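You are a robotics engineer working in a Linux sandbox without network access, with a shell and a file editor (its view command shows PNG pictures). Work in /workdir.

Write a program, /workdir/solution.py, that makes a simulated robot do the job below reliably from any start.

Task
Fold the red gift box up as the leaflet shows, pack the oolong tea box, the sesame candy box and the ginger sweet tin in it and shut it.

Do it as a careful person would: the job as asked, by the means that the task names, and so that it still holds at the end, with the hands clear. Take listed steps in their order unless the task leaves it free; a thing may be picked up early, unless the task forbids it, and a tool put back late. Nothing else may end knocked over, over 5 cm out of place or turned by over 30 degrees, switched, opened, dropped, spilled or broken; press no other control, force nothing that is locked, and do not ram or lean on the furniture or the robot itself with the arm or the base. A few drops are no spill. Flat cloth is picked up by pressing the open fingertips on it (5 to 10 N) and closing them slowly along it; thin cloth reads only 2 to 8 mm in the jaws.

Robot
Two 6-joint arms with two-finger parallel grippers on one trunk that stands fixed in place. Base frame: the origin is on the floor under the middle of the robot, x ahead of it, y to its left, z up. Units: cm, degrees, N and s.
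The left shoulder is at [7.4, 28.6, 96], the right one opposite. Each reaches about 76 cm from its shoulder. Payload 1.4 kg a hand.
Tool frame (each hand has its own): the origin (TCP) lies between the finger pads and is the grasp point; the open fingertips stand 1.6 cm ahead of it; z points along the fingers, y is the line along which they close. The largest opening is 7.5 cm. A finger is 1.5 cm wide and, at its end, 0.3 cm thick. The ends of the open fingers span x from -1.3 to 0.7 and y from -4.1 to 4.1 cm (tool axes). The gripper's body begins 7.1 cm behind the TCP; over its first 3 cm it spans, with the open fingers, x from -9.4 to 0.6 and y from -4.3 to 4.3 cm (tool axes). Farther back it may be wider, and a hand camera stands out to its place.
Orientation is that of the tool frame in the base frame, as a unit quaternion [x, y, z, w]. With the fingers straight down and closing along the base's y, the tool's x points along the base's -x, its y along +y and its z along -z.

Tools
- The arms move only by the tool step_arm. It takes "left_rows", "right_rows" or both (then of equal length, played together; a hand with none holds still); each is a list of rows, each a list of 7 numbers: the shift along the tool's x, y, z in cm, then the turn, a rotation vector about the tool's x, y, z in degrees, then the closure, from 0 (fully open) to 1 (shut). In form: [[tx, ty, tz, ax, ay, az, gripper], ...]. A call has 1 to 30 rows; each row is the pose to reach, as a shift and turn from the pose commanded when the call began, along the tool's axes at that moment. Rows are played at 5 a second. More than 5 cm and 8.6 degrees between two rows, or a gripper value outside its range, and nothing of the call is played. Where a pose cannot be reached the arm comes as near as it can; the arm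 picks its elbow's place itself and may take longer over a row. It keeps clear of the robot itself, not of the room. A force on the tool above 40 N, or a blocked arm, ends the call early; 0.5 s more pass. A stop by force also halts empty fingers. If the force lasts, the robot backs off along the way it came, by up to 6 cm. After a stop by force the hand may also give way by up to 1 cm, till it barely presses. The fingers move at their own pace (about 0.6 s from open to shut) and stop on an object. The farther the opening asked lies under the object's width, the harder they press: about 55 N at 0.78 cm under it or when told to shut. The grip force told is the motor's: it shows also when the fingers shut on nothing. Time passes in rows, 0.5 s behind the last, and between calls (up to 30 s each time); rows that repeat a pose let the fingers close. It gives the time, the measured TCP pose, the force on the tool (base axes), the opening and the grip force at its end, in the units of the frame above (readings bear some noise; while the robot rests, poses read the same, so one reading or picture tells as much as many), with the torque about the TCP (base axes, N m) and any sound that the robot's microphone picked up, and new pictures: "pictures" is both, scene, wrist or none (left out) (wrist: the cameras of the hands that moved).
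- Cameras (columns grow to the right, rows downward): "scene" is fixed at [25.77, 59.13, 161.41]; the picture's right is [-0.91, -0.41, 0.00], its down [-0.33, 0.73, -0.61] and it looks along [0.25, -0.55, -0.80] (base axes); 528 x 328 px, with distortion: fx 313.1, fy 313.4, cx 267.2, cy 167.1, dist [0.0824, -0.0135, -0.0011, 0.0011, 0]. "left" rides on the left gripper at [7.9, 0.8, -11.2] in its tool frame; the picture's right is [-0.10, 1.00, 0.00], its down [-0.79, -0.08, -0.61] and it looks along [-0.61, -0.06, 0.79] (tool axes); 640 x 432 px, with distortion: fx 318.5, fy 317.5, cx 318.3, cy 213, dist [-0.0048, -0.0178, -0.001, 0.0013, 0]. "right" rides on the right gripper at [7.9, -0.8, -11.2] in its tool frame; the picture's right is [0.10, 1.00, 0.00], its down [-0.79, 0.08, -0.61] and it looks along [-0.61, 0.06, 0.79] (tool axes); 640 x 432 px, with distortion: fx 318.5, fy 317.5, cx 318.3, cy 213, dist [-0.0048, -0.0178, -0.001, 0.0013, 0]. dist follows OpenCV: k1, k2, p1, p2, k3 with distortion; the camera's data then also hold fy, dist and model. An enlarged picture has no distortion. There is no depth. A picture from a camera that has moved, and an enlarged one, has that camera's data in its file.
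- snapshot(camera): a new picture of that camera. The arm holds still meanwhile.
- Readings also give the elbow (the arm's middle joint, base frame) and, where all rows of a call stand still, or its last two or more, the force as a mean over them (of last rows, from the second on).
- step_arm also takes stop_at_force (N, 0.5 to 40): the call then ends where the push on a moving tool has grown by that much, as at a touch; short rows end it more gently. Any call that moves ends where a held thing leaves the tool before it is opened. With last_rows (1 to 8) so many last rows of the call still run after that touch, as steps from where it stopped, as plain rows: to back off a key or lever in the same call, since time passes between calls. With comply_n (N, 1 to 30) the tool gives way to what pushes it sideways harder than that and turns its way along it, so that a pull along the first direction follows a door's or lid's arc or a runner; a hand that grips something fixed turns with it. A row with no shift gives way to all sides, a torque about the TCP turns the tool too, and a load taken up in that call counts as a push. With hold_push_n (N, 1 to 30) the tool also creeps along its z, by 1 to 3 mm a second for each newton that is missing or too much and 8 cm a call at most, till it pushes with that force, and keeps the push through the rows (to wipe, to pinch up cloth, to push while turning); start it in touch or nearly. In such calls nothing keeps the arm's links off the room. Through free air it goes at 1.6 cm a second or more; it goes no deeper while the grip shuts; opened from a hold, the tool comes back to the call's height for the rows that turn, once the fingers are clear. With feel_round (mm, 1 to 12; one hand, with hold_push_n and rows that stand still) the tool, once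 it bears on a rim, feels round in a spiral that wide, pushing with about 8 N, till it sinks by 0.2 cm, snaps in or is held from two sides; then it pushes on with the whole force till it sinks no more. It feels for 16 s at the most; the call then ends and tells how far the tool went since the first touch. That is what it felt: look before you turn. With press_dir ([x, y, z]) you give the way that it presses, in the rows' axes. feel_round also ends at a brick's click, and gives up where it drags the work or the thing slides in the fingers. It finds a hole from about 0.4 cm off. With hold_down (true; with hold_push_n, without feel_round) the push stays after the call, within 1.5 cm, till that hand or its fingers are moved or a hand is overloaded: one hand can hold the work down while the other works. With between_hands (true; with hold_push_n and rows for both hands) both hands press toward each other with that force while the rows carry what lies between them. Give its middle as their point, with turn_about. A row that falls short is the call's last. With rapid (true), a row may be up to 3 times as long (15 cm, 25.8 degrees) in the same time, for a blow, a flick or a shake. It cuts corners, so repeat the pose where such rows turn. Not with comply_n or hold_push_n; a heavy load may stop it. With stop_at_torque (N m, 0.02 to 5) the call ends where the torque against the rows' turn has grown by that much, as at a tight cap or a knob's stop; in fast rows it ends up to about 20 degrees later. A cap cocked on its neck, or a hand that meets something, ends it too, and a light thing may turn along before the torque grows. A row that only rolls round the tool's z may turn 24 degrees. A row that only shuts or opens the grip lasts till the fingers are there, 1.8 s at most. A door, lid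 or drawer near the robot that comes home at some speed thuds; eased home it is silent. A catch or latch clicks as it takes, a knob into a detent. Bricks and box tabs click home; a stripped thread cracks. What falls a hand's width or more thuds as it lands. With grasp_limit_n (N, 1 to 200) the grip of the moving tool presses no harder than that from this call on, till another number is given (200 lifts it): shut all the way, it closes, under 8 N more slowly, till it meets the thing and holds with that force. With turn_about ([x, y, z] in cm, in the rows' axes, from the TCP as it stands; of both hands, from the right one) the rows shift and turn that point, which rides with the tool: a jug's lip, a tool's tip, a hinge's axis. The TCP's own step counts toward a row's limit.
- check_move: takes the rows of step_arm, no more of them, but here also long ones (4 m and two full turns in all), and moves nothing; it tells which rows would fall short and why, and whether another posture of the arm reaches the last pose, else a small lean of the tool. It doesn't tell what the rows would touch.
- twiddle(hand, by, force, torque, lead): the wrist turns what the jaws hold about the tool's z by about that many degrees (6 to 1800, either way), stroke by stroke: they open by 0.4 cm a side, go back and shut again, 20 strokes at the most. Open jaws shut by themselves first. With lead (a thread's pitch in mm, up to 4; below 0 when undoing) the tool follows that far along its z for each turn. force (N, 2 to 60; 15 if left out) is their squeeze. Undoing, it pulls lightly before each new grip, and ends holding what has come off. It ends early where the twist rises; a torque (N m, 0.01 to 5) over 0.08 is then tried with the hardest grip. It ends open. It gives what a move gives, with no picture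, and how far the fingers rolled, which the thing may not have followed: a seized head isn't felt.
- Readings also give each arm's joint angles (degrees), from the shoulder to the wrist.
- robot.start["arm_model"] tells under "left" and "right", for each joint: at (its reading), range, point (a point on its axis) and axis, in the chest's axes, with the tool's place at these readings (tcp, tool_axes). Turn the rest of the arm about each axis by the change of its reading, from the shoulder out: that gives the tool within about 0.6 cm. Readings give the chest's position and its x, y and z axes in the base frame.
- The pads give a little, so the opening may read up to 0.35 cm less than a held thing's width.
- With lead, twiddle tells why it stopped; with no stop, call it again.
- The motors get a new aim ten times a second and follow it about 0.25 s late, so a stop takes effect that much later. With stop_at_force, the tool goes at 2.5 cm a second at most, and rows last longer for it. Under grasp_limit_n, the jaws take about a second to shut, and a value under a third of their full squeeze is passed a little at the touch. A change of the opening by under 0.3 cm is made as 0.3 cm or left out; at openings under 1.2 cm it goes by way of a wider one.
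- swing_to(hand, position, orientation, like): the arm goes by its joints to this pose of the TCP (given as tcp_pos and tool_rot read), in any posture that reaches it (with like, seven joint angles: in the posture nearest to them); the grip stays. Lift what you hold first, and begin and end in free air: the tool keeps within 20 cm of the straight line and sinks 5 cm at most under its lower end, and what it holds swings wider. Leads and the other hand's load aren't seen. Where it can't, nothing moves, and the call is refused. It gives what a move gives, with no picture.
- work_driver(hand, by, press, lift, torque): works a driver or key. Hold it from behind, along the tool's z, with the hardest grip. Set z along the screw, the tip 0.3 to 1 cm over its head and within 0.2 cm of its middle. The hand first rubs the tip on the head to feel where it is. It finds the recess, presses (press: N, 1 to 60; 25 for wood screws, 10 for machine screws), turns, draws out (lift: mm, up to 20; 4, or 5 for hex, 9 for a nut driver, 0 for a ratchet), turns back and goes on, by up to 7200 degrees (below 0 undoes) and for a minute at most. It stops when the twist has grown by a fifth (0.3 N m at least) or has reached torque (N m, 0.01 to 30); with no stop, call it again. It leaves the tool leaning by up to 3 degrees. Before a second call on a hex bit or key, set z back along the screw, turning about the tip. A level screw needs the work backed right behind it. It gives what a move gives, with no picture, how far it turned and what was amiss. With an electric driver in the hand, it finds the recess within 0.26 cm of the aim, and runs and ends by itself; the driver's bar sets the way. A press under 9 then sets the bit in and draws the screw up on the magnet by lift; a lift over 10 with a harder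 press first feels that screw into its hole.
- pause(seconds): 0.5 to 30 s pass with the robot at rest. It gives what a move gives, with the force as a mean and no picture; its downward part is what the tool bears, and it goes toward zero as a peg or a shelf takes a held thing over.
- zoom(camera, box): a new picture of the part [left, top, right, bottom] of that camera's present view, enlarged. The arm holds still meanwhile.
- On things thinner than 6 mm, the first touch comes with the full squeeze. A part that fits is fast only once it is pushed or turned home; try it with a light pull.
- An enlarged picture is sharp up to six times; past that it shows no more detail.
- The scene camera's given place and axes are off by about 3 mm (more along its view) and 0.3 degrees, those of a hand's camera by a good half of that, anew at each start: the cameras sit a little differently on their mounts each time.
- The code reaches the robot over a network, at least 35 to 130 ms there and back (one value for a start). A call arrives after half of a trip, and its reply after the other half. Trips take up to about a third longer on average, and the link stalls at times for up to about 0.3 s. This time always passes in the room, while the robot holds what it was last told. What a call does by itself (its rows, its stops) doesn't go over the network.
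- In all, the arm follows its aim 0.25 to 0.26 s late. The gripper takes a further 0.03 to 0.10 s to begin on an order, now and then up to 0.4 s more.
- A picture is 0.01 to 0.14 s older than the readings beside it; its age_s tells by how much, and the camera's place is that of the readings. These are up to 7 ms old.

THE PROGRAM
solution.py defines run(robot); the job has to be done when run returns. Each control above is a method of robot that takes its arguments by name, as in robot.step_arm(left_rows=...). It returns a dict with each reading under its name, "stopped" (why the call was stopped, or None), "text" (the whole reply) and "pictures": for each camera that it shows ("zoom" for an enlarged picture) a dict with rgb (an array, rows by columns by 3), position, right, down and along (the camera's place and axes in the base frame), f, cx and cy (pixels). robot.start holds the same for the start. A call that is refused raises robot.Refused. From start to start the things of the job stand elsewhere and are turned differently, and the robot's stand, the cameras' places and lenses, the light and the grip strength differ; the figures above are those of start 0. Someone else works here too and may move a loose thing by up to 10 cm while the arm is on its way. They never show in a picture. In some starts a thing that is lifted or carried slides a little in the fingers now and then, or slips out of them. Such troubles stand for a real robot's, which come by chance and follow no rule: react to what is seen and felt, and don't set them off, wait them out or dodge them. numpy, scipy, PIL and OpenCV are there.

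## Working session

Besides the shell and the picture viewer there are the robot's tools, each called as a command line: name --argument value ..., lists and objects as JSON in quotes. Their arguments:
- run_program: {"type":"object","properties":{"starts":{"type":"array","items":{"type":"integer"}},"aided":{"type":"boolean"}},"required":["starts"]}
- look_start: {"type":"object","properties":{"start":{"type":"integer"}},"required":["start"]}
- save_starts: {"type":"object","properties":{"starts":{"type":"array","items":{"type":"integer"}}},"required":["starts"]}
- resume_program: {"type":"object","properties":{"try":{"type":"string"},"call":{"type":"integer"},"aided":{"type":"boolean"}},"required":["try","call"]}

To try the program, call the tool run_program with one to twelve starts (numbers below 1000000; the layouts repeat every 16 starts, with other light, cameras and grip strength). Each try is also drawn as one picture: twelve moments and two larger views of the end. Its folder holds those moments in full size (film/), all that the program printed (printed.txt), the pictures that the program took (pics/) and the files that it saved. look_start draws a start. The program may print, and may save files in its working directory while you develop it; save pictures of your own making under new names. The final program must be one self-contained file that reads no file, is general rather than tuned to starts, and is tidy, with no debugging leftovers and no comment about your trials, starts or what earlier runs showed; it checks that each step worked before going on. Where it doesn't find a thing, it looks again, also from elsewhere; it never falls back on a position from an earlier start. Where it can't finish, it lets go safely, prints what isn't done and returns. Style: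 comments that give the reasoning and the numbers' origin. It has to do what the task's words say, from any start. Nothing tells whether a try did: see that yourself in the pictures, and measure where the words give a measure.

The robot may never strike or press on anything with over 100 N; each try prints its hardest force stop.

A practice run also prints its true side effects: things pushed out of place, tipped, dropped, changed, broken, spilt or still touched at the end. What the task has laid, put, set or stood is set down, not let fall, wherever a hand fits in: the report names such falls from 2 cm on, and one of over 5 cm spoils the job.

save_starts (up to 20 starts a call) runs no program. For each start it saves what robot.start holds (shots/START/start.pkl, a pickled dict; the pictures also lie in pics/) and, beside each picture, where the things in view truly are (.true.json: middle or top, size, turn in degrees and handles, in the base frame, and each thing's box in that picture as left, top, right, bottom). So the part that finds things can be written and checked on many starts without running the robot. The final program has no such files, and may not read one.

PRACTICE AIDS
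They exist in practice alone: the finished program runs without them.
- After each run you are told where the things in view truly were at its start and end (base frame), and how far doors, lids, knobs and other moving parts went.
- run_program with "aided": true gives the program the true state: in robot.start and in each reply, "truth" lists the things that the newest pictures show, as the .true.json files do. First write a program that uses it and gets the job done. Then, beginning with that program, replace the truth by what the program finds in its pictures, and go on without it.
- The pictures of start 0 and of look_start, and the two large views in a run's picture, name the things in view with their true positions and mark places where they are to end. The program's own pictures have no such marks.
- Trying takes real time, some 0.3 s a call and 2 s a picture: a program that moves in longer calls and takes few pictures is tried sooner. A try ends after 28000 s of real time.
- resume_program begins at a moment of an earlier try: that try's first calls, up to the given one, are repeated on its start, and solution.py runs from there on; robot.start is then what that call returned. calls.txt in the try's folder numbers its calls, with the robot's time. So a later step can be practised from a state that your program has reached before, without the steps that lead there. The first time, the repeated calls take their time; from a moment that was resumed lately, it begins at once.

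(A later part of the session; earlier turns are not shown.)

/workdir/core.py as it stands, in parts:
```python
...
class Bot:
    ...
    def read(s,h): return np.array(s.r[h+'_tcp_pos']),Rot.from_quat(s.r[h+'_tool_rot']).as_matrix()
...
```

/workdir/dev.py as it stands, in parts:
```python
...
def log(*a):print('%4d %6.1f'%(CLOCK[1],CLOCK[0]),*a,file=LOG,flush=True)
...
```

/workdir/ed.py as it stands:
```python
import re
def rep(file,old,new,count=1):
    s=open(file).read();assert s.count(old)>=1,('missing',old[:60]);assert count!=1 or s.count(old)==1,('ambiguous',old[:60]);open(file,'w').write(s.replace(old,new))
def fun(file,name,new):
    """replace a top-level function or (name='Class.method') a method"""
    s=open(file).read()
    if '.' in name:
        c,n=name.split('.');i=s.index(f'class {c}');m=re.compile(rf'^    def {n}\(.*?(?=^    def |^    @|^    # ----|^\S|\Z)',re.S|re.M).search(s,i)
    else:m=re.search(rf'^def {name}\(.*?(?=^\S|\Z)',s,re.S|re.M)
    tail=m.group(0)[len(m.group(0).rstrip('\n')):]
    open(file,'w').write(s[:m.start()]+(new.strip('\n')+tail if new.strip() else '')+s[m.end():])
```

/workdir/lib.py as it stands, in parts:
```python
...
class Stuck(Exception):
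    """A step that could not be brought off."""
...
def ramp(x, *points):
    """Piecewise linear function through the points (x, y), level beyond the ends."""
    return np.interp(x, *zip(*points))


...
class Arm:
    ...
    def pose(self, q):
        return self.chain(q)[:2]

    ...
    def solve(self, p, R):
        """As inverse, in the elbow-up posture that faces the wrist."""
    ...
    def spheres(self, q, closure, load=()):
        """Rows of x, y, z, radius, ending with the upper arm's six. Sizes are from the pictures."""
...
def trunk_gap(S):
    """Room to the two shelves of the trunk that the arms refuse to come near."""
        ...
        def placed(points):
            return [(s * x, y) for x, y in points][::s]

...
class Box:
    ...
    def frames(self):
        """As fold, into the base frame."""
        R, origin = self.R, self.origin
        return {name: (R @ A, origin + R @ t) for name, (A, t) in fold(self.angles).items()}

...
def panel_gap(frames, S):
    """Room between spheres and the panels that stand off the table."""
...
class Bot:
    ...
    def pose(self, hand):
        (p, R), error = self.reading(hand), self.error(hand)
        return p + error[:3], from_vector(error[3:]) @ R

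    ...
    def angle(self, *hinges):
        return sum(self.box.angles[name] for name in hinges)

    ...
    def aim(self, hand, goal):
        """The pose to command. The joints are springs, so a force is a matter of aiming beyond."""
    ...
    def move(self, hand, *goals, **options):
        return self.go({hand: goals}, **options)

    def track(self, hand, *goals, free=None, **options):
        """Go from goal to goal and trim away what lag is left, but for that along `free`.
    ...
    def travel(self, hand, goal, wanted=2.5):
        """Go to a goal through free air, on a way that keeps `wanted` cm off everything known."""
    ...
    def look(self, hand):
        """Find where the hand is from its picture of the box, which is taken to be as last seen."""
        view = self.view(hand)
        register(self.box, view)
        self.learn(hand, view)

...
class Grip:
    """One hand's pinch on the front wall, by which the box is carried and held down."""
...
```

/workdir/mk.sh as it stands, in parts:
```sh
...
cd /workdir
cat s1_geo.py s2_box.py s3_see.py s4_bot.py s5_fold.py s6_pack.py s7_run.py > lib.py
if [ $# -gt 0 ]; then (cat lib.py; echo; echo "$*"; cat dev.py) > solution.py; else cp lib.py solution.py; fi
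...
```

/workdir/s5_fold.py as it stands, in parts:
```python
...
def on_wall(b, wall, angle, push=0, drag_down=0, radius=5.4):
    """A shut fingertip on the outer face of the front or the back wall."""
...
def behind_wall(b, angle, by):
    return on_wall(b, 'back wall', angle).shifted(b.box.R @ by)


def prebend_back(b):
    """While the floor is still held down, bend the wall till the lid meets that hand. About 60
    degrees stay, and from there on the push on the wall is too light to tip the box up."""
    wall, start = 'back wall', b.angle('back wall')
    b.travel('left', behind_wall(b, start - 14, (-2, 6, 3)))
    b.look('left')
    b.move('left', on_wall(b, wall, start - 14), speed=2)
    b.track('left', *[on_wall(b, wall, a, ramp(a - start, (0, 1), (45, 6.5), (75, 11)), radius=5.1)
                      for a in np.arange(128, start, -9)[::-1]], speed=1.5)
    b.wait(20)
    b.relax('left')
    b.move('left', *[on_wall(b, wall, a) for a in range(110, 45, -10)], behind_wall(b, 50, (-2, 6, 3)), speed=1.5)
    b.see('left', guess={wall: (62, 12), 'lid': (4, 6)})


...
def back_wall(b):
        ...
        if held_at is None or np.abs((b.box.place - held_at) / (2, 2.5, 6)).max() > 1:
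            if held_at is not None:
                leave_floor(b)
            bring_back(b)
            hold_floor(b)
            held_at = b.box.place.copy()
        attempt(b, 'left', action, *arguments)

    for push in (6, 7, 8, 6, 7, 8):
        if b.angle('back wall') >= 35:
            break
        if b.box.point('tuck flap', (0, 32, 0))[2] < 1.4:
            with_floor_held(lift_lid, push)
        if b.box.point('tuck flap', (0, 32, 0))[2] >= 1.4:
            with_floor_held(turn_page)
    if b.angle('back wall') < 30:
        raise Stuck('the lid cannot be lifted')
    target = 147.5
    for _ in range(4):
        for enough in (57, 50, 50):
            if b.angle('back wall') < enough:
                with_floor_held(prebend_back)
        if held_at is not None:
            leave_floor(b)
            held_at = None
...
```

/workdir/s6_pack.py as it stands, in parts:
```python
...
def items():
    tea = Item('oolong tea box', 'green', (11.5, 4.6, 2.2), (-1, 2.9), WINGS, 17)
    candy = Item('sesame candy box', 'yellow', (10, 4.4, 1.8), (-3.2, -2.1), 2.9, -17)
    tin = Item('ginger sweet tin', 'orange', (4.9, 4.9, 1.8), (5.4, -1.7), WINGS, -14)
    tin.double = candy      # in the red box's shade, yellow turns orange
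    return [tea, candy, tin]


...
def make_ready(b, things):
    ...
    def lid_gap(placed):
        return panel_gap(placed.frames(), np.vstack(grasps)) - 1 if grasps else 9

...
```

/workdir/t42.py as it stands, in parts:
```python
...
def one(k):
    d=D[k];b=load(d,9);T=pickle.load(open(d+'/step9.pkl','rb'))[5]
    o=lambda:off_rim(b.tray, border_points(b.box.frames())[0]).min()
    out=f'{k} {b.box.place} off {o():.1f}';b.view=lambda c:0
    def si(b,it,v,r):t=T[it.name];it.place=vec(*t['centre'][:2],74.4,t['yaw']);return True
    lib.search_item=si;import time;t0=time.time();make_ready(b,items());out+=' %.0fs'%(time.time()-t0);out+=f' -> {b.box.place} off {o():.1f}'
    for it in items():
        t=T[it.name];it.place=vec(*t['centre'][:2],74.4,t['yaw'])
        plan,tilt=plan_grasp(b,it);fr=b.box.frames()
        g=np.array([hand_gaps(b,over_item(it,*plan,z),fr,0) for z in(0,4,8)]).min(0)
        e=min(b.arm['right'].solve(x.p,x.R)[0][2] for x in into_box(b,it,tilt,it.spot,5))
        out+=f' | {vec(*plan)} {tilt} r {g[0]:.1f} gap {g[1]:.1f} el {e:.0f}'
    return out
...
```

```bash
cd /workdir; python3 - <<'E'
from ed import *
rep('s5_fold.py','''    b.travel('left', behind_wall(b, start - 14, (-2, 6, 3)))
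    b.look('left')
    b.move('left', on_wall(b, wall, start - 14), speed=2)
    b.track('left', *[on_wall(b, wall, a, ramp(a - start, (0, 1), (45, 6.5), (75, 11)), radius=5.1)''','''    before = max(start - 14, 10)        # lower down the fingertip would be in the table
    b.travel('left', behind_wall(b, before, (-2, 6, 3)))
    b.look('left')
    b.move('left', on_wall(b, wall, before), speed=2)
    b.track('left', *[on_wall(b, wall, a, ramp(a - start, (0, 1), (45, 6.5), (75, 11)), radius=5.1)''')
rep('s5_fold.py',"guess={wall: (62, 12), 'lid': (4, 6)})","guess={wall: (62, 12), 'lid': (.4 * b.angle('lid'), 6)})")
rep('s5_fold.py','''    for push in (6, 7, 8, 6, 7, 8):
        if b.angle('back wall') >= 35:
            break
''','''    def lifted():
        """Enough for the fingertip to get behind the wall, even if the lid's crease has bent most."""
        return b.angle('back wall') >= 13 and b.angle('back wall', 'lid') >= 35

    for push in (6, 7, 8, 6, 7, 8):
        if lifted():
            break
''')
rep('s5_fold.py','''    if b.angle('back wall') < 30:
        raise Stuck('the lid cannot be lifted')''','''    if not lifted():
        raise Stuck('the lid cannot be lifted')''')
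E
tail -32 dev.py | cut -c1-200; cat mk.sh
```

```text
    st,MODEL[0],box,g,goal,tr,ck=pickle.load(open(f,'rb'))
    robot.start={**robot.start,**MODEL[0],'pictures':{'scene':st['scene']}};now=dict(robot.start)
    if 'left_tcp_pos' not in now:robot.start.update(robot.r.pause(seconds=.5));robot.start['pictures']={'scene':st['scene']};ck[1]+=1
    _init(b,robot);b.__dict__.update(st);b.box=box and Box(*box);CLOCK[1]=ck[1]
    for h in END:
        for x in st['seen'][h]:b.offsets[h].add(*x)
    if TRUTH or MODE!='vision':
        for k,v in tr.items():TRUTH.setdefault(k,v)
    if box and 'red gift box' in tr:BIAS[0]=np.clip(b.box.place-true_box(b).place,-1.3,1.3)
    if b.home is None and box:b.home=b.box.place.copy()
    if g:b.grip=Grip.__new__(Grip);b.grip.__dict__.update(g,b=b,box=Box(*g['box']))
    for h,x in goal.items():b.goal[h]=Goal.__new__(Goal);b.goal[h].__dict__.update(x)
Bot.__init__=d_init
_run=run
def run(robot):
    try:_run(Spy(robot))
    except Exception:log(traceback.format_exc()[-900:]);raise
    log('=== END real %.0f'%(time.time()-T0))
FAIL=globals().get('FAIL')
if FAIL:
    _cl=close_lid;FAILS=[0]
    def close_lid(b,choosy):
        if FAILS[0]:return _cl(b,choosy)
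        FAILS[0]=1;see=b.see
        def fake(*a,guess=(),**k):
            see(*a,guess=guess,**k)
            if dict(guess).get('tuck flap')==(114,10):log('FORCED');raise Bumped('forced')
        b.see=fake
        try:return _cl(b,choosy)
        except Bumped:
            b.move('left',*[Goal(*b.pose('left'),0)]*3);b.back_off('left',10);return False
        finally:del b.see
#!/bin/bash
# ./mk.sh [dev-settings]   final form, or with the practice appendix
cd /workdir
cat s1_geo.py s2_box.py s3_see.py s4_bot.py s5_fold.py s6_pack.py s7_run.py > lib.py
if [ $# -gt 0 ]; then (cat lib.py; echo; echo "$*"; cat dev.py) > solution.py; else cp lib.py solution.py; fi
python3 -m py_compile solution.py
```

```bash
cd /workdir; cat >> dev.py <<'E'
if globals().get('KINK'):
    _tp=turn_page;_op=on_page;KINKS=[0]
    def turn_page(b):
        global on_page
        if KINKS[0] or int(abs(b.tray[2])/4)%2==2 or int(b.scene['f']*10)%2:return _tp(b)
        KINKS[0]=1;log('FORCED KINK')
        def on_page(b,angle,radius,closure=1,pull=0,lift=0):return _op(b,angle,radius,closure,-1.5*(pull>0),lift)
        try:return _tp(b)
        finally:on_page=_op
E
./mk.sh; timeout 500 python3 dry.py 0 2>&1 | tail -25 | cut -c1-200; ./mk.sh "MODE='vision';FILM=0;WATCH='tuck|lid';KINK=1"
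```

```text
Traceback (most recent call last):
  File "/workdir/dry.py", line 70, in <module>
    if n!='R':main(int(n))
              ~~~~^^^^^^^^
  File "/workdir/dry.py", line 64, in main
    try:step(b,*a)
        ~~~~^^^^^^
  File "/workdir/lib.py", line 2771, in make_ready
    if search_item(b, item, views, 1):
       ~~~~~~~~~~~^^^^^^^^^^^^^^^^^^^
  File "/workdir/lib.py", line 2489, in search_item
    seen = np.max([view.from_above(view.colour(item.colour), 2) for view in views], 0) * where
                   ^^^^^^^^^^^^^^^
AttributeError: 'int' object has no attribute 'from_above'
```

```bash
cd /workdir; sed -n 1,70p dry.py | cut -c1-190
```

```text
"""kinematics-only dry run of lib.py: python3 dry.py STARTS"""
import json,pickle,sys,time
import lib
from lib import *
np.set_printoptions(precision=1,suppress=True,linewidth=200)
class Fake:
    class Refused(Exception):pass
    def __init__(s,n):
        s.start=pickle.load(open(f'/workdir/shots/{n}/start.pkl','rb'));T=s.T={}
        for c in('scene','left','right'):
            for t in json.load(open(f'/workdir/shots/{n}/pics/000_{c}.true.json'))['things']:T[t['name']]=t
        s.r=dict(s.start);s.n=s.rows=s.pics=s.t=0;s.told={};s.q={h:np.array(s.r[h+'_joint angles'])[Arm.JOINTS] for h in END};s.g=dict.fromkeys(END,0);s.w=.2
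    def step_arm(s,left_rows=None,right_rows=None,**kw):
        b=s.b;rows={h:x for h,x in(('left',left_rows),('right',right_rows)) if x};cmd=dict(b.command);w=np.zeros(6)+99;s.n+=1;F=b.box.frames() if b.box else {}
        n=len(list(rows.values())[0]);assert n<=30;s.t+=n/5+.6
        for i in range(n):
            for h in rows:
                r=np.array(rows[h][i]);p,R=b.command[h];new=(p+R@r[:3],R@from_vector(r[3:6]))
                assert np.linalg.norm(new[0]-cmd[h][0])<5 and np.linalg.norm(to_vector(new[1].T@cmd[h][1]))<8.6
                cmd[h]=new;s.g[h]=r[6];s.q[h]=b.arm[h].inverse(*new,s.q[h])[0]
            if i%2 and i<n-1:continue
            S={h:b.arm[h].spheres(s.q[h],s.g[h]) for h in END}
            for h in rows:
                a=b.arm[h];free=b.goal[h].raw
                w=np.minimum(w,[s.q[h][2]-14,np.minimum(s.q[h]-a.low,a.high-s.q[h]).min()-3,sphere_gap(S['left'],S['right'])-1,trunk_gap(S[h])-.3,
                   panel_gap(F,S[h])+.3 if free else 9,tray_gap(b.tray,S[h][np.r_[4:10,14:len(S[h])]] if s.packing else S[h])+1.5*s.packing if b.tray is not None else 9])
        if w.min()<0:
            f=sys._getframe(1)
            while f.f_code.co_name in('go','move','park','track','travel','play','approach'):f=f.f_back
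            k=f'{f.f_code.co_name}:{f.f_lineno}'+''.join(h[0] for h in rows);s.told[k]=np.minimum(s.told.get(k,99),w)
        s.r=dict(s.r,text='click',stopped=None)
        for h in END:
            p,R=cmd[h];q=s.q[h];g=b.goal.get(h)
            if g is not None and g.force is not None:p,R=g.p,g.R;q=b.arm[h].inverse(p,R,q)[0]
            s.r.update({h+'_tcp_pos':list(p),h+'_tool_rot':list(Rotation.from_matrix(R).as_quat()),h+'_joint angles':list(np.insert(q,2,0)),h+'_gripper_force':0,h+'_width':max(s.w,7.5*(1-s.g
        return s.r
    def pause(s,seconds):s.t+=seconds;return s.r
def main(n):
    F=Fake(n);b=F.b=Bot(F);t=F.T['red gift box'];tr=F.T.get('gift tray') or F.T['sesame candy box'];F.packing=0
    def survey(b):b.park('left','right');b.box=Box([*t['centre'][:2],t['yaw']]);b.tray=vec(*tr['centre'][:2],tr['yaw']);b.edge=[21.5,16.5,21.5,20.5,22.5,22.5,21.5,22.5,16.5,21.5,17.5,27.5,31
    def see(*hands,guess=(),moved=1):
        F.pics+=1+len(hands)
        for k,(a,_) in dict(guess).items():b.box.angles[k]={140:150,141:150,143:150,145:150,120:134}.get(a,a)
        if 'left back ear' in guess and b.angle('back wall')>140:b.box.angles.update({h+' back ear':-63 for h in END})
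        if 'tuck flap' in guess and guess['tuck flap'][0]==58:b.box.angles['lid']=-21
    def look(h):F.pics+=1
    def tracks(b,goal,slips):
        T=_t(b,goal,slips);F.next=T[2];return T
    def fb(b):b.box.place=F.next;F.drags+=1;F.pics+=4;return True
    def fi(b,it):x=F.T[it.name];it.place=vec(*x['centre'][:2],74.4,x['yaw']);F.w=it.size[1];F.packing=1;return True
    _r=b.route
    def route(hand,P,c):
        a=b.arm[hand];S=sweep(P);sv=[np.linalg.svd(a.jacobian(q)*vec(1,1,1,.35,.35,.35)[:,None])[1][-1] for q in S];z=[a.pose(q)[0][2] for q in S]
        f=sys._getframe(1);L=f.f_locals;i=L.get('i');least=L.get('least',0)
        while f.f_code.co_name in('park','travel','approach'):f=f.f_back
        if 'R' in sys.argv and (min(sv)<.035 or least>.3 or max(z)>max(z[0],z[-1])+16):print('    route',f.f_code.co_name,hand[0],'i',i,'lack %.1f sv %.3f (%.3f %.3f) z %.0f n %d'%(least,min
        return _r(hand,P,c)
    b.route=route
    F.drags=0;lib.survey=survey;b.see=see;b.look=look;lib.drag_tracks=tracks;lib.find_blank=fb;lib.find_item=fi;lib.fit_item=lambda *a,**k:True;b.view=lambda c:0
    b.learn=lambda *a:0;out=[];bp=b.best_place;b.best_place=lambda *a:out.append(bp(*a)) or out[-1];plans=[];lib.plan_grasp=lambda *a:plans.append(_pg(*a)) or plans[-1];t0=time.process_time(
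    for what,step,*a in job():
        if step is check_packing:continue
        if step is fold_wing:F.w=.2;F.packing=0
        try:step(b,*a)
        except Stuck as e:print('STUCK',what,e);break
    print(n,'calls',F.n,'pics',F.pics,'t %.0f'%F.t,'cpu %.0f'%(time.process_time()-t0),'drags',F.drags,*out,[tuple(int(x) for x in (*p[0],p[1])) for p in plans])
    print('   ','; '.join(k+' '+' '.join('%s%.1f'%(nm,x) for nm,x in zip(('elbow','limit','arms','trunk','panel','tray'),w) if x<0) for k,w in F.told.items()))
_t=drag_tracks;_pg=plan_grasp
for n in sys.argv[1:]:
    if n!='R':main(int(n))
```

```bash
cd /workdir; sed -i 's/lib.find_item=fi;/lib.find_item=fi;lib.search_item=lambda b,it,*a:(fi(b,it),setattr(F,"w",.2),setattr(F,"packing",0))[0];/; s/b.best_place=lambda \*a:out.append(bp(\*a))/b.best_place=lambda *a,**k:out.append(bp(*a,**k))/' dry.py; (OMP_NUM_THREADS=1 timeout 560 python3 dry.py 0 6 11 > d0.txt 2>&1 & OMP_NUM_THREADS=1 timeout 560 python3 dry.py 12 1 3 > d1.txt 2>&1; wait); cut -c1-900 d0.txt d1.txt | sed 's/array//g; s/  */ /g'
```

```text
0 calls 528 pics 146 t 1156 cpu 22 drags 1 [45. 13. 0.] [ 42.5 22. -89. ] [ 42.8 12. -89. ] [ 41. 12. -122.] [ 42.5 12. -91. ] [ 42.5 12. -91. ] [ 40. 11. -91.] [(125, 20, -10, 20), (125, 25, 0, 25), (210, 15, 0, 15), (125, 20, -10, 20), (125, 25, 0, 25), (210, 15, 0, 15)]
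 drag:1345lr trunk-0.2; __init__:1375l trunk-0.2; __init__:1376l trunk-0.2; carry:1409l trunk-0.1; press_lid:2325l trunk-0.2
6 calls 549 pics 154 t 1187 cpu 25 drags 3 [45. 13. 0.] [ 42.5 22. -89. ] [ 42.8 12. -89. ] [ 40. 12. -131.] [ 42.5 12. -91. ] [ 42.5 12. -91. ] [ 40. 11. -91.] [(132, 10, -10, 20), (132, 10, 0, 25), (210, 15, 0, 15), (132, 10, -10, 20), (132, 15, -10, 25), (210, 15, 0, 15)]
 __init__:1375l trunk-0.2; __init__:1376l trunk-0.2; carry:1409l trunk-0.1; press:1421r trunk-0.4; release:1435r trunk-0.2; __init__:1375r trunk-0.5; press_lid:2325l trunk-0.2
11 calls 549 pics 154 t 1189 cpu 27 drags 3 [45. 13. 0.] [ 42.5 22. -89. ] [ 42.8 12. -89. ] [ 41. 12. -122.] [ 42.5 12. -91. ] [ 42.5 12. -91. ] [ 40. 11. -91.] [(267, 20, 15, 20), (87, 25, -10, 25), (180, 15, 0, 15), (267, 20, 15, 20), (87, 25, -10, 25), (180, 15, 0, 15)]
 __init__:1375l trunk-0.2; __init__:1376l trunk-0.2; carry:1409l trunk-0.1; press_lid:2325l trunk-0.2
12 calls 553 pics 154 t 1178 cpu 23 drags 3 [45. 13. 0.] [ 42.5 22. -89. ] [ 42.8 12. -89. ] [ 40. 12. -104.] [ 42.5 12. -91. ] [ 42.5 12. -91. ] [ 40. 11. -91.] [(194, 20, 10, 20), (194, 25, 0, 25), (270, 15, 10, 15), (194, 20, 10, 20), (194, 30, 0, 30), (270, 15, 10, 15)]
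 __init__:1375l trunk-0.2; __init__:1376l trunk-0.2; carry:1409l trunk-0.1; press_lid:2325l trunk-0.2
1 calls 585 pics 170 t 1227 cpu 30 drags 7 [44. 16. -3.] [ 42.5 26. -89. ] [ 42.8 12. -89. ] [ 40. 12. -131.] [ 42.5 12. -91. ] [ 42.5 12. -91. ] [ 40. 11. -91.] [(198, 20, 10, 20), (198, 25, 0, 25), (300, 35, 0, 25), (198, 20, 10, 20), (198, 25, 0, 25), (240, 20, -10, 20)]
 drag:1339lr trunk-0.3; set_backstop:1692r tray-0.6; bend_lid_back:1736r tray-0.0; __init__:1375l trunk-0.2; __init__:1376l trunk-0.2; carry:1409l trunk-0.1; press:1421r trunk-0.4; release:1435r trunk-0.2; __init__:1375r trunk-0.5; press_lid:2325l trunk-0.2
3 calls 527 pics 146 t 1163 cpu 24 drags 1 [44. 17. 0.] [ 41.5 26. -89. ] [ 42.8 12. -89. ] [ 40. 13. -122.] [ 42.5 12. -91. ] [ 42.5 12. -91. ] [ 40. 11. -91.] [(282, 20, 10, 20), (282, 25, 0, 25), (210, 15, -10, 15), (282, 25, 10, 25), (282, 25, 0, 25), (180, 15, -10, 15)]
 drag:1345lr trunk-0.2; set_backstop:1692r tray-1.5; bend_lid_back:1736r tray-0.6; __init__:1375l trunk-0.0; __init__:1376l trunk-0.0; carry:1409l trunk-0.1; roll_side:2101r trunk-0.2; release:1435r trunk-0.1; __init__:1375r trunk-0.4; press_lid:2325l trunk-0.2
```

```bash
cd /workdir; python3 - <<'E'
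from ed import *
rep('s6_pack.py','return panel_gap(placed.frames(), np.vstack(grasps)) - 1 if grasps else 9','return .5 + panel_gap(placed.frames(), np.vstack(grasps)) / 2 if grasps else 9')
s=open('t42.py').read()
s=s.replace("    for it in items():\n","    g=Grip.pose(b.box,'right',True);A=b.arm['right'];out+=' T%.1f'%trunk_gap(A.spheres(A.solve(*b.aim('right',g))[0],1))\n    for it in items():\n");open('t42.py','w').write(s)
E
./mk.sh; OMP_NUM_THREADS=1 python3 t42.py 1 3 6 9 12 15 0 10| sed 's/off [-0-9.]*//g; s/\.\]/]/g; s/  */ /g'; OMP_NUM_THREADS=1 timeout 560 python3 dry.py 6 1 | sed 's/array//g; s/  */ /g' | cut -c1-420
```

```text
1 [ 41. 11.8 -121.9] 6s -> [ 40. 13. -122] T1.5 | [198. 25. 10] 25 r 8.5 gap 9.0 el 49 | [198. 25. 0] 25 r 8.6 gap 6.9 el 27 | [300. 30. 0] 25 r 1.9 gap 1.6 el 80
3 [ 41.7 11.9 -121.5] 3s -> [ 41. 14. -113] T1.7 | [282. 25. 10] 25 r 4.0 gap 6.1 el 40 | [282. 30. 0] 30 r 3.6 gap 3.7 el 37 | [180. 15. 0] 15 r 7.5 gap 3.4 el 51
6 [ 39.9 12. -120.6] 4s -> [ 39. 13. -122] T1.5 | [132. 10. -10] 20 r 3.5 gap 2.5 el 34 | [132. 15. 0] 25 r 3.9 gap 2.2 el 35 | [210. 15. 0] 15 r 7.4 gap 9.0 el 63
9 [ 39.6 12. -122.1] 2s -> [ 41. 12. -122] T1.8 | [228. 20. 10] 20 r 8.0 gap 8.8 el 29 | [228. 25. 0] 25 r 6.5 gap 4.7 el 30 | [240. 20. 0] 20 r 6.2 gap 2.9 el 72
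12 [ 40.3 11.9 -106.9] 2s -> [ 40. 12. -101] T2.5 | [194. 20. 10] 20 r 2.3 gap 9.0 el 42 | [194. 30. 0] 30 r 7.6 gap 9.0 el 44 | [270. 15. 10] 15 r 3.3 gap 9.0 el 55
15 [ 40.3 11.8 -121.4] 2s -> [ 41. 12. -125] T1.4 | [210. 20. 10] 20 r 8.9 gap 9.0 el 27 | [210. 25. 0] 25 r 8.4 gap 9.0 el 28 | [300. 25. 0] 20 r 1.6 gap 2.6 el 71
0 [ 40.1 11.9 -122. ] 2s -> [ 41. 12. -122] T1.4 | [125. 20. -10] 20 r 7.3 gap 7.2 el 29 | [125. 25. 0] 25 r 7.0 gap 9.0 el 30 | [210. 15. 0] 15 r 7.4 gap 9.0 el 61
10 [ 40.2 11.7 -121.5] 2s -> [ 41. 12. -122] T2.0 | [185. 15. 10] 20 r 4.8 gap 9.0 el 29 | [185. 20. 0] 25 r 4.2 gap 9.0 el 30 | [270. 15. 0] 15 r 6.1 gap 7.0 el 61
6 calls 549 pics 154 t 1190 cpu 28 drags 3 [45. 13. 0.] [ 42.5 22. -89. ] [ 42.8 12. -89. ] [ 40. 13. -122.] [ 42.5 12. -91. ] [ 42.5 12. -91. ] [ 40. 11. -91.] [(132, 10, -10, 20), (132, 10, 0, 25), (210, 15, 0, 15), (132, 10, -10, 20), (132, 15, 0, 25), (210, 15, 0, 15)]
 __init__:1375l trunk-0.2; __init__:1376l trunk-0.2; carry:1409l trunk-0.1; release:1435r trunk-0.1; __init__:1375r trunk-0.4; press_lid:2325l trunk-0.2
1 calls 587 pics 170 t 1235 cpu 33 drags 7 [44. 16. -3.] [ 42.5 26. -89. ] [ 42.8 12. -89. ] [ 40. 13. -122.] [ 42.5 12. -91. ] [ 42.5 12. -91. ] [ 40. 11. -91.] [(198, 20, 10, 20), (198, 25, 0, 25), (300, 35, 0, 25), (198, 25, 10, 25), (198, 25, 0, 25), (300, 30, 0, 25)]
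 drag:1339lr trunk-0.3; set_backstop:1692r tray-0.6; bend_lid_back:1736r tray-0.0; __init__:1375l trunk-0.2; __init__:1376l trunk-0.2; carry:1409l trunk-0.1; release:1435r trunk-0.1; __init__:1375r trunk-0.4; press_lid:2325l trunk-0.2
```

```bash
cd /workdir; ./mk.sh "MODE='vision';FILM=0;WATCH='tuck|lid';KINK=1"; df -h /workdir | tail -1
```

```text
/dev/vda        252G   12G   70G  15% /
```

run_program --starts '[198,204,203,193,195,201,207,214,220,196,192,205]' --aided true

```text
start 198: the program ran to its end; ended at 1544 s after 1021 calls; force stops 0; side effects: none; picture: runs/099_start198/film.png
truly, at the start (base frame, cm): red gift box middle [37.0, 29.0, 74.1], turned -52.0 degrees; oolong tea box middle [58.6, -10.9, 75.5], turned 132.0 degrees; red gift box inside top [37.3, 29.2, 74.3], turned -52.0 degrees; sesame candy box middle [52.9, -16.0, 75.3], turned 132.0 degrees; ginger sweet tin middle [47.1, -21.2, 75.3], turned 132.0 degrees; red gift box front wall middle [29.3, 22.9, 74.1], turned to 0.0 degrees (shut 90.0, open 0.0); red gift box right front ear middle [37.4, 12.9, 74.1], turned to -0.0 degrees (shut 90.0, open 0.0); red gift box left front ear middle [21.4, 33.1, 74.1], turned to -0.0 degrees (shut 90.0, open 0.0); red gift box right outer wall middle [45.5, 18.2, 74.1], turned to 0.0 degrees (shut 90.0, open 0.0); red gift box left outer wall middle [28.4, 39.8, 74.1], turned to 0.0 degrees (shut 90.0, open 0.0); red gift box back wall middle [44.7, 35.1, 74.1], turned to -0.0 degrees (shut 90.0, open 0.0); red gift box right wall top middle [47.8, 15.3, 74.1], turned to 0.0 degrees (shut 90.0, open 0.0); red gift box left wall top middle [26.1, 42.7, 74.1], turned to 0.0 degrees (shut 90.0, open 0.0);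 red gift box right back ear middle [52.5, 24.9, 74.1], turned to 0.0 degrees (shut 90.0, open 0.0); red gift box right inner wall middle [50.1, 12.4, 74.1], turned to 0.0 degrees (shut 90.0, open 0.0); red gift box left back ear middle [36.6, 45.1, 74.1], turned to 0.0 degrees (shut 90.0, open 0.0)
truly, at the end (base frame, cm): red gift box middle [39.2, 10.7, 74.1], turned -91.0 degrees; red gift box left wall top middle [39.4, 20.7, 81.0], turned to 88.9 degrees (shut 90.0, open 0.0); red gift box left front ear middle [35.8, 20.7, 77.5], turned to 89.6 degrees (shut 90.0, open 0.0); red gift box left outer wall middle [39.4, 21.0, 77.6], turned to 89.6 degrees (shut 90.0, open 0.0); red gift box left lid wing middle [39.5, 19.9, 78.2], turned to 89.6 degrees (shut 90.0, open 0.0); red gift box left inner wall middle [39.4, 20.3, 77.6], turned to 90.5 degrees (shut 90.0, open 0.0); red gift box lid middle [39.3, 10.7, 80.7], turned to 91.5 degrees (shut 90.0, open 0.0); red gift box front wall middle [32.8, 10.8, 77.5], turned to 89.4 degrees (shut 90.0, open 0.0); red gift box tuck flap middle [33.1, 10.8, 77.4], turned to 88.1 degrees (shut 90.0, open 0.0); gift tray middle [53.1, -15.7, 74.7], turned 132.0 degrees; red gift box back wall middle [45.6, 10.5, 77.6], turned to 90.6 degrees (shut 90.0, open 0.0); red gift box right wall top middle [39.0, 0.6, 81.0], turned to 80.1 degrees (shut 90.0, open 0.0); red gift box right front ear middle [35.5, 0.7, 77.5], turned to 89.6 degrees (shut 90.0, open 0.0); red gift box right outer wall middle [39.0, 0.3, 77.6], turned to 89.7 degrees (shut 90.0, open 0.0); red gift box right inner wall middle [39.0, 1.0, 77.7], turned to 99.2 degrees (shut 90.0, open 0.0)
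truly, parts that move: red gift box front wall turns from 90 (shut) to 0 (open) degrees: 0 at the start, -0.1 to 147.3 on the way, 89.4 at the end; red gift box right front ear turns from 90 (shut) to 0 (open) degrees: -0 at the start, -28.8 to 152.7 on the way, 89.6 at the end; red gift box left front ear turns from 90 (shut) to 0 (open) degrees: -0 at the start, -28.8 to 147 on the way, 89.6 at the end; red gift box right outer wall turns from 90 (shut) to 0 (open) degrees: 0 at the start, 0 to 90.5 on the way, 89.7 at the end; red gift box left outer wall turns from 90 (shut) to 0 (open) degrees: 0 at the start, 0 to 90.4 on the way, 89.6 at the end; red gift box back wall turns from 90 (shut) to 0 (open) degrees: -0 at the start, -0 to 159.1 on the way, 90.6 at the end; red gift box right wall top turns from 90 (shut) to 0 (open) degrees: 0 at the start, -0.1 to 83 on the way, 80.1 at the end; red gift box left wall top turns from 90 (shut) to 0 (open) degrees: 0 at the start, 0 to 99.1 on the way, 88.9 at the end
The box is folded, packed and shut.

start 204: the program ran to its end; ended at 1469 s after 969 calls; force stops 0; side effects: none; picture: runs/099_start204/film.png
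truly, at the start (base frame, cm): red gift box middle [44.1, 18.1, 74.1], turned -87.0 degrees; oolong tea box middle [64.2, -31.4, 75.5], turned 14.0 degrees; red gift box inside top [44.5, 18.2, 74.3], turned -87.0 degrees; sesame candy box middle [62.3, -24.0, 75.3], turned 14.0 degrees; ginger sweet tin middle [60.5, -16.4, 75.3], turned 14.0 degrees; red gift box front wall middle [34.4, 17.5, 74.1], turned to 0.0 degrees (shut 90.0, open 0.0); red gift box right front ear middle [35.3, 4.7, 74.1], turned to -0.0 degrees (shut 90.0, open 0.0); red gift box right outer wall middle [45.0, 4.4, 74.1], turned to 0.0 degrees (shut 90.0, open 0.0); red gift box right wall top middle [45.2, 0.7, 74.1], turned to 0.0 degrees (shut 90.0, open 0.0); red gift box left front ear middle [33.7, 30.4, 74.1], turned to -0.0 degrees (shut 90.0, open 0.0); red gift box right inner wall middle [45.4, -3.0, 74.1], turned to 0.0 degrees (shut 90.0, open 0.0); red gift box left outer wall middle [43.3, 31.9, 74.1], turned to 0.0 degrees (shut 90.0, open 0.0); red gift box back wall middle [53.9, 18.7, 74.1], turned to -0.0 degrees (shut 90.0, open 0.0); red gift box right back ear middle [54.6, 5.9, 74.1], turned to 0.0 degrees (shut 90.0, open 0.0); red gift box left wall top middle [43.1, 35.6, 74.1], turned to 0.0 degrees (shut 90.0, open 0.0); red gift box left back ear middle [53.0, 31.6, 74.1], turned to 0.0 degrees (shut 90.0, open 0.0)
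truly, at the end (base frame, cm): red gift box middle [40.0, 10.6, 74.1], turned -91.0 degrees; red gift box left wall top middle [40.2, 20.7, 81.0], turned to 82.3 degrees (shut 90.0, open 0.0); red gift box left outer wall middle [40.2, 21.0, 77.6], turned to 89.6 degrees (shut 90.0, open 0.0); red gift box left lid wing middle [40.2, 19.9, 78.2], turned to 89.4 degrees (shut 90.0, open 0.0); red gift box left inner wall middle [40.1, 20.3, 77.7], turned to 97.1 degrees (shut 90.0, open 0.0); red gift box lid middle [40.1, 10.6, 80.7], turned to 91.3 degrees (shut 90.0, open 0.0); red gift box front wall middle [33.6, 10.7, 77.5], turned to 89.4 degrees (shut 90.0, open 0.0); red gift box tuck flap middle [33.9, 10.7, 77.4], turned to 88.3 degrees (shut 90.0, open 0.0); red gift box right wall top middle [39.8, 0.6, 81.0], turned to 89.1 degrees (shut 90.0, open 0.0); red gift box back wall middle [46.3, 10.5, 77.6], turned to 90.8 degrees (shut 90.0, open 0.0); red gift box right outer wall middle [39.8, 0.3, 77.6], turned to 89.6 degrees (shut 90.0, open 0.0); red gift box right inner wall middle [39.8, 1.0, 77.6], turned to 90.3 degrees (shut 90.0, open 0.0); red gift box right lid wing middle [39.9, 1.5, 78.2], turned to 90.7 degrees (shut 90.0, open 0.0); gift tray middle [62.0, -24.1, 74.7], turned 13.0 degrees
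truly, parts that move: red gift box front wall turns from 90 (shut) to 0 (open) degrees: 0 at the start, -0.1 to 142 on the way, 89.4 at the end; red gift box right front ear turns from 90 (shut) to 0 (open) degrees: -0 at the start, -14.7 to 159 on the way, 89.6 at the end; red gift box right outer wall turns from 90 (shut) to 0 (open) degrees: 0 at the start, -1.8 to 90.5 on the way, 89.6 at the end; red gift box right wall top turns from 90 (shut) to 0 (open) degrees: 0 at the start, -0.1 to 99.1 on the way, 89.1 at the end; red gift box left front ear turns from 90 (shut) to 0 (open) degrees: -0 at the start, -14.7 to 148.8 on the way, 89.6 at the end; red gift box right inner wall turns from 90 (shut) to 0 (open) degrees: 0 at the start, 0 to 111.2 on the way, 90.3 at the end; red gift box left outer wall turns from 90 (shut) to 0 (open) degrees: 0 at the start, 0 to 90.5 on the way, 89.6 at the end; red gift box back wall turns from 90 (shut) to 0 (open) degrees: -0 at the start, -0 to 160.4 on the way, 90.8 at the end
The box is folded, packed and shut.

start 203: the program ran to its end; ended at 1606 s after 1055 calls; force stops 0; side effects: none; picture: runs/099_start203/film.png
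truly, at the start (base frame, cm): red gift box middle [44.5, 5.3, 74.1], turned -53.0 degrees; oolong tea box middle [63.7, -29.4, 75.5], turned 87.0 degrees; red gift box inside top [44.8, 5.5, 74.3], turned -53.0 degrees; sesame candy box middle [56.1, -29.0, 75.3], turned 87.0 degrees; ginger sweet tin middle [48.3, -28.6, 75.3], turned 87.0 degrees; red gift box left front ear middle [29.0, 9.9, 74.1], turned to -0.0 degrees (shut 90.0, open 0.0); red gift box front wall middle [36.6, -0.5, 74.1], turned to 0.0 degrees (shut 90.0, open 0.0); red gift box left outer wall middle [36.3, 16.3, 74.1], turned to 0.0 degrees (shut 90.0, open 0.0); red gift box left wall top middle [34.1, 19.3, 74.1], turned to 0.0 degrees (shut 90.0, open 0.0); red gift box left inner wall middle [31.9, 22.3, 74.1], turned to 0.0 degrees (shut 90.0, open 0.0); red gift box right front ear middle [44.4, -10.8, 74.1], turned to -0.0 degrees (shut 90.0, open 0.0); red gift box left back ear middle [44.6, 21.4, 74.1], turned to 0.0 degrees (shut 90.0, open 0.0); red gift box back wall middle [52.4, 11.1, 74.1], turned to -0.0 degrees (shut 90.0, open 0.0); red gift box right outer wall middle [52.7, -5.8, 74.1], turned to 0.0 degrees (shut 90.0, open 0.0); red gift box right wall top middle [54.9, -8.8, 74.1], turned to 0.0 degrees (shut 90.0, open 0.0); red gift box right back ear middle [59.9, 0.7, 74.1], turned to 0.0 degrees (shut 90.0, open 0.0)
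truly, at the end (base frame, cm): red gift box middle [39.3, 12.0, 74.1], turned -91.0 degrees; red gift box left wall top middle [39.6, 22.0, 81.0], turned to 85.5 degrees (shut 90.0, open 0.0); red gift box left outer wall middle [39.6, 22.4, 77.6], turned to 89.6 degrees (shut 90.0, open 0.0); red gift box left lid wing middle [39.6, 21.2, 78.2], turned to 89.7 degrees (shut 90.0, open 0.0); red gift box left inner wall middle [39.6, 21.6, 77.7], turned to 93.9 degrees (shut 90.0, open 0.0); red gift box lid middle [39.4, 12.0, 80.7], turned to 91.4 degrees (shut 90.0, open 0.0); red gift box front wall middle [32.9, 12.2, 77.5], turned to 89.4 degrees (shut 90.0, open 0.0); red gift box tuck flap middle [33.2, 12.2, 77.4], turned to 88.3 degrees (shut 90.0, open 0.0); gift tray middle [56.7, -29.0, 74.7], turned 87.0 degrees; red gift box right wall top middle [39.1, 2.0, 81.0], turned to 84.5 degrees (shut 90.0, open 0.0); red gift box back wall middle [45.7, 11.8, 77.6], turned to 90.8 degrees (shut 90.0, open 0.0); red gift box right outer wall middle [39.0, 1.7, 77.6], turned to 89.6 degrees (shut 90.0, open 0.0); red gift box right inner wall middle [39.1, 2.4, 77.7], turned to 94.9 degrees (shut 90.0, open 0.0); red gift box right lid wing middle [39.2, 2.9, 78.2], turned to 92.5 degrees (shut 90.0, open 0.0)
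truly, parts that move: red gift box left front ear turns from 90 (shut) to 0 (open) degrees: -0 at the start, -20.6 to 159.7 on the way, 89.6 at the end; red gift box front wall turns from 90 (shut) to 0 (open) degrees: 0 at the start, 0 to 143.9 on the way, 89.4 at the end; red gift box left outer wall turns from 90 (shut) to 0 (open) degrees: 0 at the start, 0 to 90.5 on the way, 89.6 at the end; red gift box left wall top turns from 90 (shut) to 0 (open) degrees: 0 at the start, 0 to 94.3 on the way, 85.5 at the end; red gift box left inner wall turns from 90 (shut) to 0 (open) degrees: 0 at the start, 0 to 110.3 on the way, 93.9 at the end; red gift box right front ear turns from 90 (shut) to 0 (open) degrees: -0 at the start, -20.6 to 153.8 on the way, 89.6 at the end; red gift box left back ear turns from 90 (shut) to 0 (open) degrees: 0 at the start, -75.1 to 155 on the way, 89.6 at the end; red gift box back wall turns from 90 (shut) to 0 (open) degrees: -0 at the start, -0 to 161.3 on the way, 90.8 at the end
The box is folded, packed and shut.

start 193: the program ran to its end; ended at 1491 s after 1003 calls; force stops 0; side effects: none; picture: runs/099_start193/film.png
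truly, at the start (base frame, cm): red gift box middle [33.3, 17.7, 74.1], turned -101.0 degrees; oolong tea box middle [49.1, -23.4, 75.5], turned 18.0 degrees; red gift box inside top [33.6, 17.6, 74.3], turned -101.0 degrees; sesame candy box middle [46.8, -16.1, 75.3], turned 18.0 degrees; ginger sweet tin middle [44.4, -8.7, 75.3], turned 18.0 degrees; red gift box back wall middle [42.9, 15.8, 74.1], turned to -0.0 degrees (shut 90.0, open 0.0); red gift box front wall middle [23.7, 19.6, 74.1], turned to 0.0 degrees (shut 90.0, open 0.0); red gift box right outer wall middle [30.6, 4.2, 74.1], turned to 0.0 degrees (shut 90.0, open 0.0); red gift box left outer wall middle [35.9, 31.2, 74.1], turned to 0.0 degrees (shut 90.0, open 0.0); red gift box right back ear middle [40.3, 3.2, 74.1], turned to 0.0 degrees (shut 90.0, open 0.0); red gift box left back ear middle [45.2, 28.4, 74.1], turned to 0.0 degrees (shut 90.0, open 0.0); red gift box lid middle [52.3, 13.9, 74.1], turned to 0.0 degrees (shut 90.0, open 0.0); red gift box right wall top middle [29.9, 0.5, 74.1], turned to 0.0 degrees (shut 90.0, open 0.0); red gift box right front ear middle [21.3, 6.9, 74.1], turned to -0.0 degrees (shut 90.0, open 0.0); red gift box left front ear middle [26.3, 32.2, 74.1], turned to -0.0 degrees (shut 90.0, open 0.0); red gift box left wall top middle [36.6, 34.8, 74.1], turned to 0.0 degrees (shut 90.0, open 0.0)
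truly, at the end (base frame, cm): red gift box middle [39.6, 10.9, 74.1], turned -91.0 degrees; red gift box left wall top middle [39.7, 20.9, 81.0], turned to 79.3 degrees (shut 90.0, open 0.0); red gift box left front ear middle [36.1, 20.9, 77.5], turned to 89.6 degrees (shut 90.0, open 0.0); red gift box left outer wall middle [39.7, 21.2, 77.6], turned to 89.7 degrees (shut 90.0, open 0.0); red gift box left inner wall middle [39.7, 20.5, 77.7], turned to 100.0 degrees (shut 90.0, open 0.0); gift tray middle [47.0, -16.1, 74.7], turned 17.0 degrees; red gift box lid middle [39.6, 10.9, 80.7], turned to 91.3 degrees (shut 90.0, open 0.0); red gift box front wall middle [33.2, 10.9, 77.5], turned to 89.4 degrees (shut 90.0, open 0.0); red gift box tuck flap middle [33.5, 10.9, 77.4], turned to 88.3 degrees (shut 90.0, open 0.0); red gift box right wall top middle [39.5, 0.8, 81.0], turned to 89.4 degrees (shut 90.0, open 0.0); red gift box back wall middle [45.9, 10.8, 77.6], turned to 90.8 degrees (shut 90.0, open 0.0); red gift box right outer wall middle [39.5, 0.5, 77.6], turned to 89.6 degrees (shut 90.0, open 0.0); red gift box right inner wall middle [39.5, 1.2, 77.6], turned to 90.0 degrees (shut 90.0, open 0.0); red gift box right lid wing middle [39.6, 1.7, 78.2], turned to 90.7 degrees (shut 90.0, open 0.0)
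truly, parts that move: red gift box back wall turns from 90 (shut) to 0 (open) degrees: -0 at the start, -0 to 160.9 on the way, 90.8 at the end; red gift box front wall turns from 90 (shut) to 0 (open) degrees: 0 at the start, -0.1 to 139.3 on the way, 89.4 at the end; red gift box right outer wall turns from 90 (shut) to 0 (open) degrees: 0 at the start, -1.4 to 90.6 on the way, 89.6 at the end; red gift box left outer wall turns from 90 (shut) to 0 (open) degrees: 0 at the start, 0 to 90.5 on the way, 89.7 at the end; red gift box right back ear turns from 90 (shut) to 0 (open) degrees: 0 at the start, -74 to 152.4 on the way, 89.6 at the end; red gift box left back ear turns from 90 (shut) to 0 (open) degrees: 0 at the start, -74 to 154.7 on the way, 89.6 at the end; red gift box lid turns from 90 (shut) to 0 (open) degrees: 0 at the start, -41.1 to 91.3 on the way, 91.3 at the end; red gift box right wall top turns from 90 (shut) to 0 (open) degrees: 0 at the start, 0 to 98.9 on the way, 89.4 at the end
The box is folded, packed and shut.

start 195: the program ran to its end; ended at 1435 s after 896 calls; force stops 0; side effects: none; picture: runs/099_start195/film.png
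truly, at the start (base frame, cm): red gift box middle [49.9, 13.1, 74.1], turned 10.0 degrees; oolong tea box middle [56.5, -9.6, 75.5], turned 102.0 degrees; red gift box inside top [49.8, 13.5, 74.3], turned 10.0 degrees; sesame candy box middle [49.0, -11.2, 75.3], turned 102.0 degrees; ginger sweet tin middle [41.4, -12.7, 75.3], turned 102.0 degrees; red gift box left back ear middle [35.5, 20.3, 74.1], turned to 0.0 degrees (shut 90.0, open 0.0); red gift box left outer wall middle [36.4, 10.7, 74.1], turned to 0.0 degrees (shut 90.0, open 0.0); red gift box left wall top middle [32.7, 10.0, 74.1], turned to 0.0 degrees (shut 90.0, open 0.0); red gift box left inner wall middle [29.1, 9.3, 74.1], turned to 0.0 degrees (shut 90.0, open 0.0); red gift box back wall middle [48.1, 22.8, 74.1], turned to -0.0 degrees (shut 90.0, open 0.0); red gift box left lid wing middle [34.9, 30.2, 74.1], turned to 0.0 degrees (shut 90.0, open 0.0); red gift box left front ear middle [38.9, 1.3, 74.1], turned to -0.0 degrees (shut 90.0, open 0.0); red gift box lid middle [46.4, 32.2, 74.1], turned to 0.0 degrees (shut 90.0, open 0.0); red gift box front wall middle [51.6, 3.5, 74.1], turned to 0.0 degrees (shut 90.0, open 0.0); red gift box right back ear middle [60.8, 24.9, 74.1], turned to 0.0 degrees (shut 90.0, open 0.0); red gift box tuck flap middle [44.8, 41.4, 74.1], turned to -0.0 degrees (shut 90.0, open 0.0)
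truly, at the end (base frame, cm): red gift box middle [41.4, 10.6, 74.1], turned -91.0 degrees; red gift box left wall top middle [41.5, 20.6, 81.0], turned to 79.1 degrees (shut 90.0, open 0.0); red gift box left outer wall middle [41.5, 21.0, 77.6], turned to 89.7 degrees (shut 90.0, open 0.0); red gift box left inner wall middle [41.5, 20.3, 77.7], turned to 100.2 degrees (shut 90.0, open 0.0); red gift box left lid wing middle [41.6, 19.7, 78.2], turned to 92.3 degrees (shut 90.0, open 0.0); red gift box lid middle [41.4, 10.6, 80.7], turned to 91.1 degrees (shut 90.0, open 0.0); red gift box front wall middle [34.9, 10.7, 77.5], turned to 89.4 degrees (shut 90.0, open 0.0); red gift box tuck flap middle [35.2, 10.7, 77.4], turned to 88.5 degrees (shut 90.0, open 0.0); gift tray middle [49.5, -10.8, 74.7], turned 101.0 degrees; red gift box right wall top middle [41.2, 0.6, 81.0], turned to 90.2 degrees (shut 90.0, open 0.0); red gift box back wall middle [47.7, 10.5, 77.6], turned to 91.0 degrees (shut 90.0, open 0.0); red gift box right outer wall middle [41.2, 0.3, 77.6], turned to 89.6 degrees (shut 90.0, open 0.0); red gift box right inner wall middle [41.2, 1.0, 77.6], turned to 89.2 degrees (shut 90.0, open 0.0); red gift box right lid wing middle [41.3, 1.6, 78.2], turned to 93.5 degrees (shut 90.0, open 0.0)
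truly, parts that move: red gift box left back ear turns from 90 (shut) to 0 (open) degrees: 0 at the start, -72.9 to 156 on the way, 89.6 at the end; red gift box left outer wall turns from 90 (shut) to 0 (open) degrees: 0 at the start, 0 to 90.5 on the way, 89.7 at the end; red gift box left wall top turns from 90 (shut) to 0 (open) degrees: 0 at the start, 0 to 80.8 on the way, 79.1 at the end; red gift box left inner wall turns from 90 (shut) to 0 (open) degrees: 0 at the start, 0 to 134 on the way, 100.2 at the end; red gift box back wall turns from 90 (shut) to 0 (open) degrees: -0 at the start, -0 to 160.6 on the way, 91 at the end; red gift box left lid wing turns from 90 (shut) to 0 (open) degrees: 0 at the start, 0 to 154.2 on the way, 92.3 at the end; red gift box left front ear turns from 90 (shut) to 0 (open) degrees: -0 at the start, -12.8 to 147.3 on the way, 89.6 at the end; red gift box lid turns from 90 (shut) to 0 (open) degrees: 0 at the start, -40.3 to 91.1 on the way, 91.1 at the end
The box is folded, packed and shut.

start 201: the program ran to its end; ended at 1449 s after 958 calls; force stops 0; side effects: none; picture: runs/099_start201/film.png
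truly, at the start (base frame, cm): red gift box middle [43.3, 26.1, 74.1], turned -74.0 degrees; oolong tea box middle [45.5, -22.7, 75.5], turned 48.0 degrees; red gift box inside top [43.7, 26.2, 74.3], turned -74.0 degrees; sesame candy box middle [39.8, -17.7, 75.3], turned 48.0 degrees; ginger sweet tin middle [34.0, -12.5, 75.3], turned 48.0 degrees; gift tray middle [39.8, -17.7, 74.7], turned 48.0 degrees; red gift box front wall middle [33.9, 23.5, 74.1], turned to 0.0 degrees (shut 90.0, open 0.0); red gift box right front ear middle [37.5, 11.1, 74.1], turned to -0.0 degrees (shut 90.0, open 0.0); red gift box right outer wall middle [47.0, 12.9, 74.1], turned to 0.0 degrees (shut 90.0, open 0.0); red gift box left front ear middle [30.5, 35.9, 74.1], turned to -0.0 degrees (shut 90.0, open 0.0); red gift box right wall top middle [48.0, 9.3, 74.1], turned to 0.0 degrees (shut 90.0, open 0.0); red gift box left outer wall middle [39.6, 39.3, 74.1], turned to 0.0 degrees (shut 90.0, open 0.0); red gift box right inner wall middle [49.0, 5.7, 74.1], turned to 0.0 degrees (shut 90.0, open 0.0); red gift box back wall middle [52.7, 28.7, 74.1], turned to -0.0 degrees (shut 90.0, open 0.0); red gift box right back ear middle [56.1, 16.3, 74.1], turned to 0.0 degrees (shut 90.0, open 0.0); red gift box left wall top middle [38.6, 42.9, 74.1], turned to 0.0 degrees (shut 90.0, open 0.0)
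truly, at the end (base frame, cm): red gift box middle [40.9, 11.4, 74.1], turned -91.0 degrees; red gift box left wall top middle [41.0, 21.4, 81.0], turned to 80.0 degrees (shut 90.0, open 0.0); gift tray middle [40.4, -17.5, 74.7], turned 49.0 degrees; red gift box left outer wall middle [41.0, 21.7, 77.6], turned to 89.7 degrees (shut 90.0, open 0.0); red gift box left inner wall middle [41.0, 21.0, 77.7], turned to 99.3 degrees (shut 90.0, open 0.0); red gift box lid middle [41.0, 11.4, 80.7], turned to 91.5 degrees (shut 90.0, open 0.0); red gift box front wall middle [34.5, 11.4, 77.5], turned to 89.4 degrees (shut 90.0, open 0.0); red gift box tuck flap middle [34.8, 11.4, 77.4], turned to 88.1 degrees (shut 90.0, open 0.0); red gift box right wall top middle [40.8, 1.4, 81.0], turned to 88.4 degrees (shut 90.0, open 0.0); red gift box back wall middle [47.3, 11.3, 77.6], turned to 90.6 degrees (shut 90.0, open 0.0); red gift box right front ear middle [37.3, 1.4, 77.5], turned to 89.6 degrees (shut 90.0, open 0.0); red gift box right outer wall middle [40.8, 1.0, 77.6], turned to 89.6 degrees (shut 90.0, open 0.0); red gift box right inner wall middle [40.9, 1.7, 77.6], turned to 91.0 degrees (shut 90.0, open 0.0); red gift box right lid wing middle [41.0, 2.4, 78.2], turned to 96.0 degrees (shut 90.0, open 0.0)
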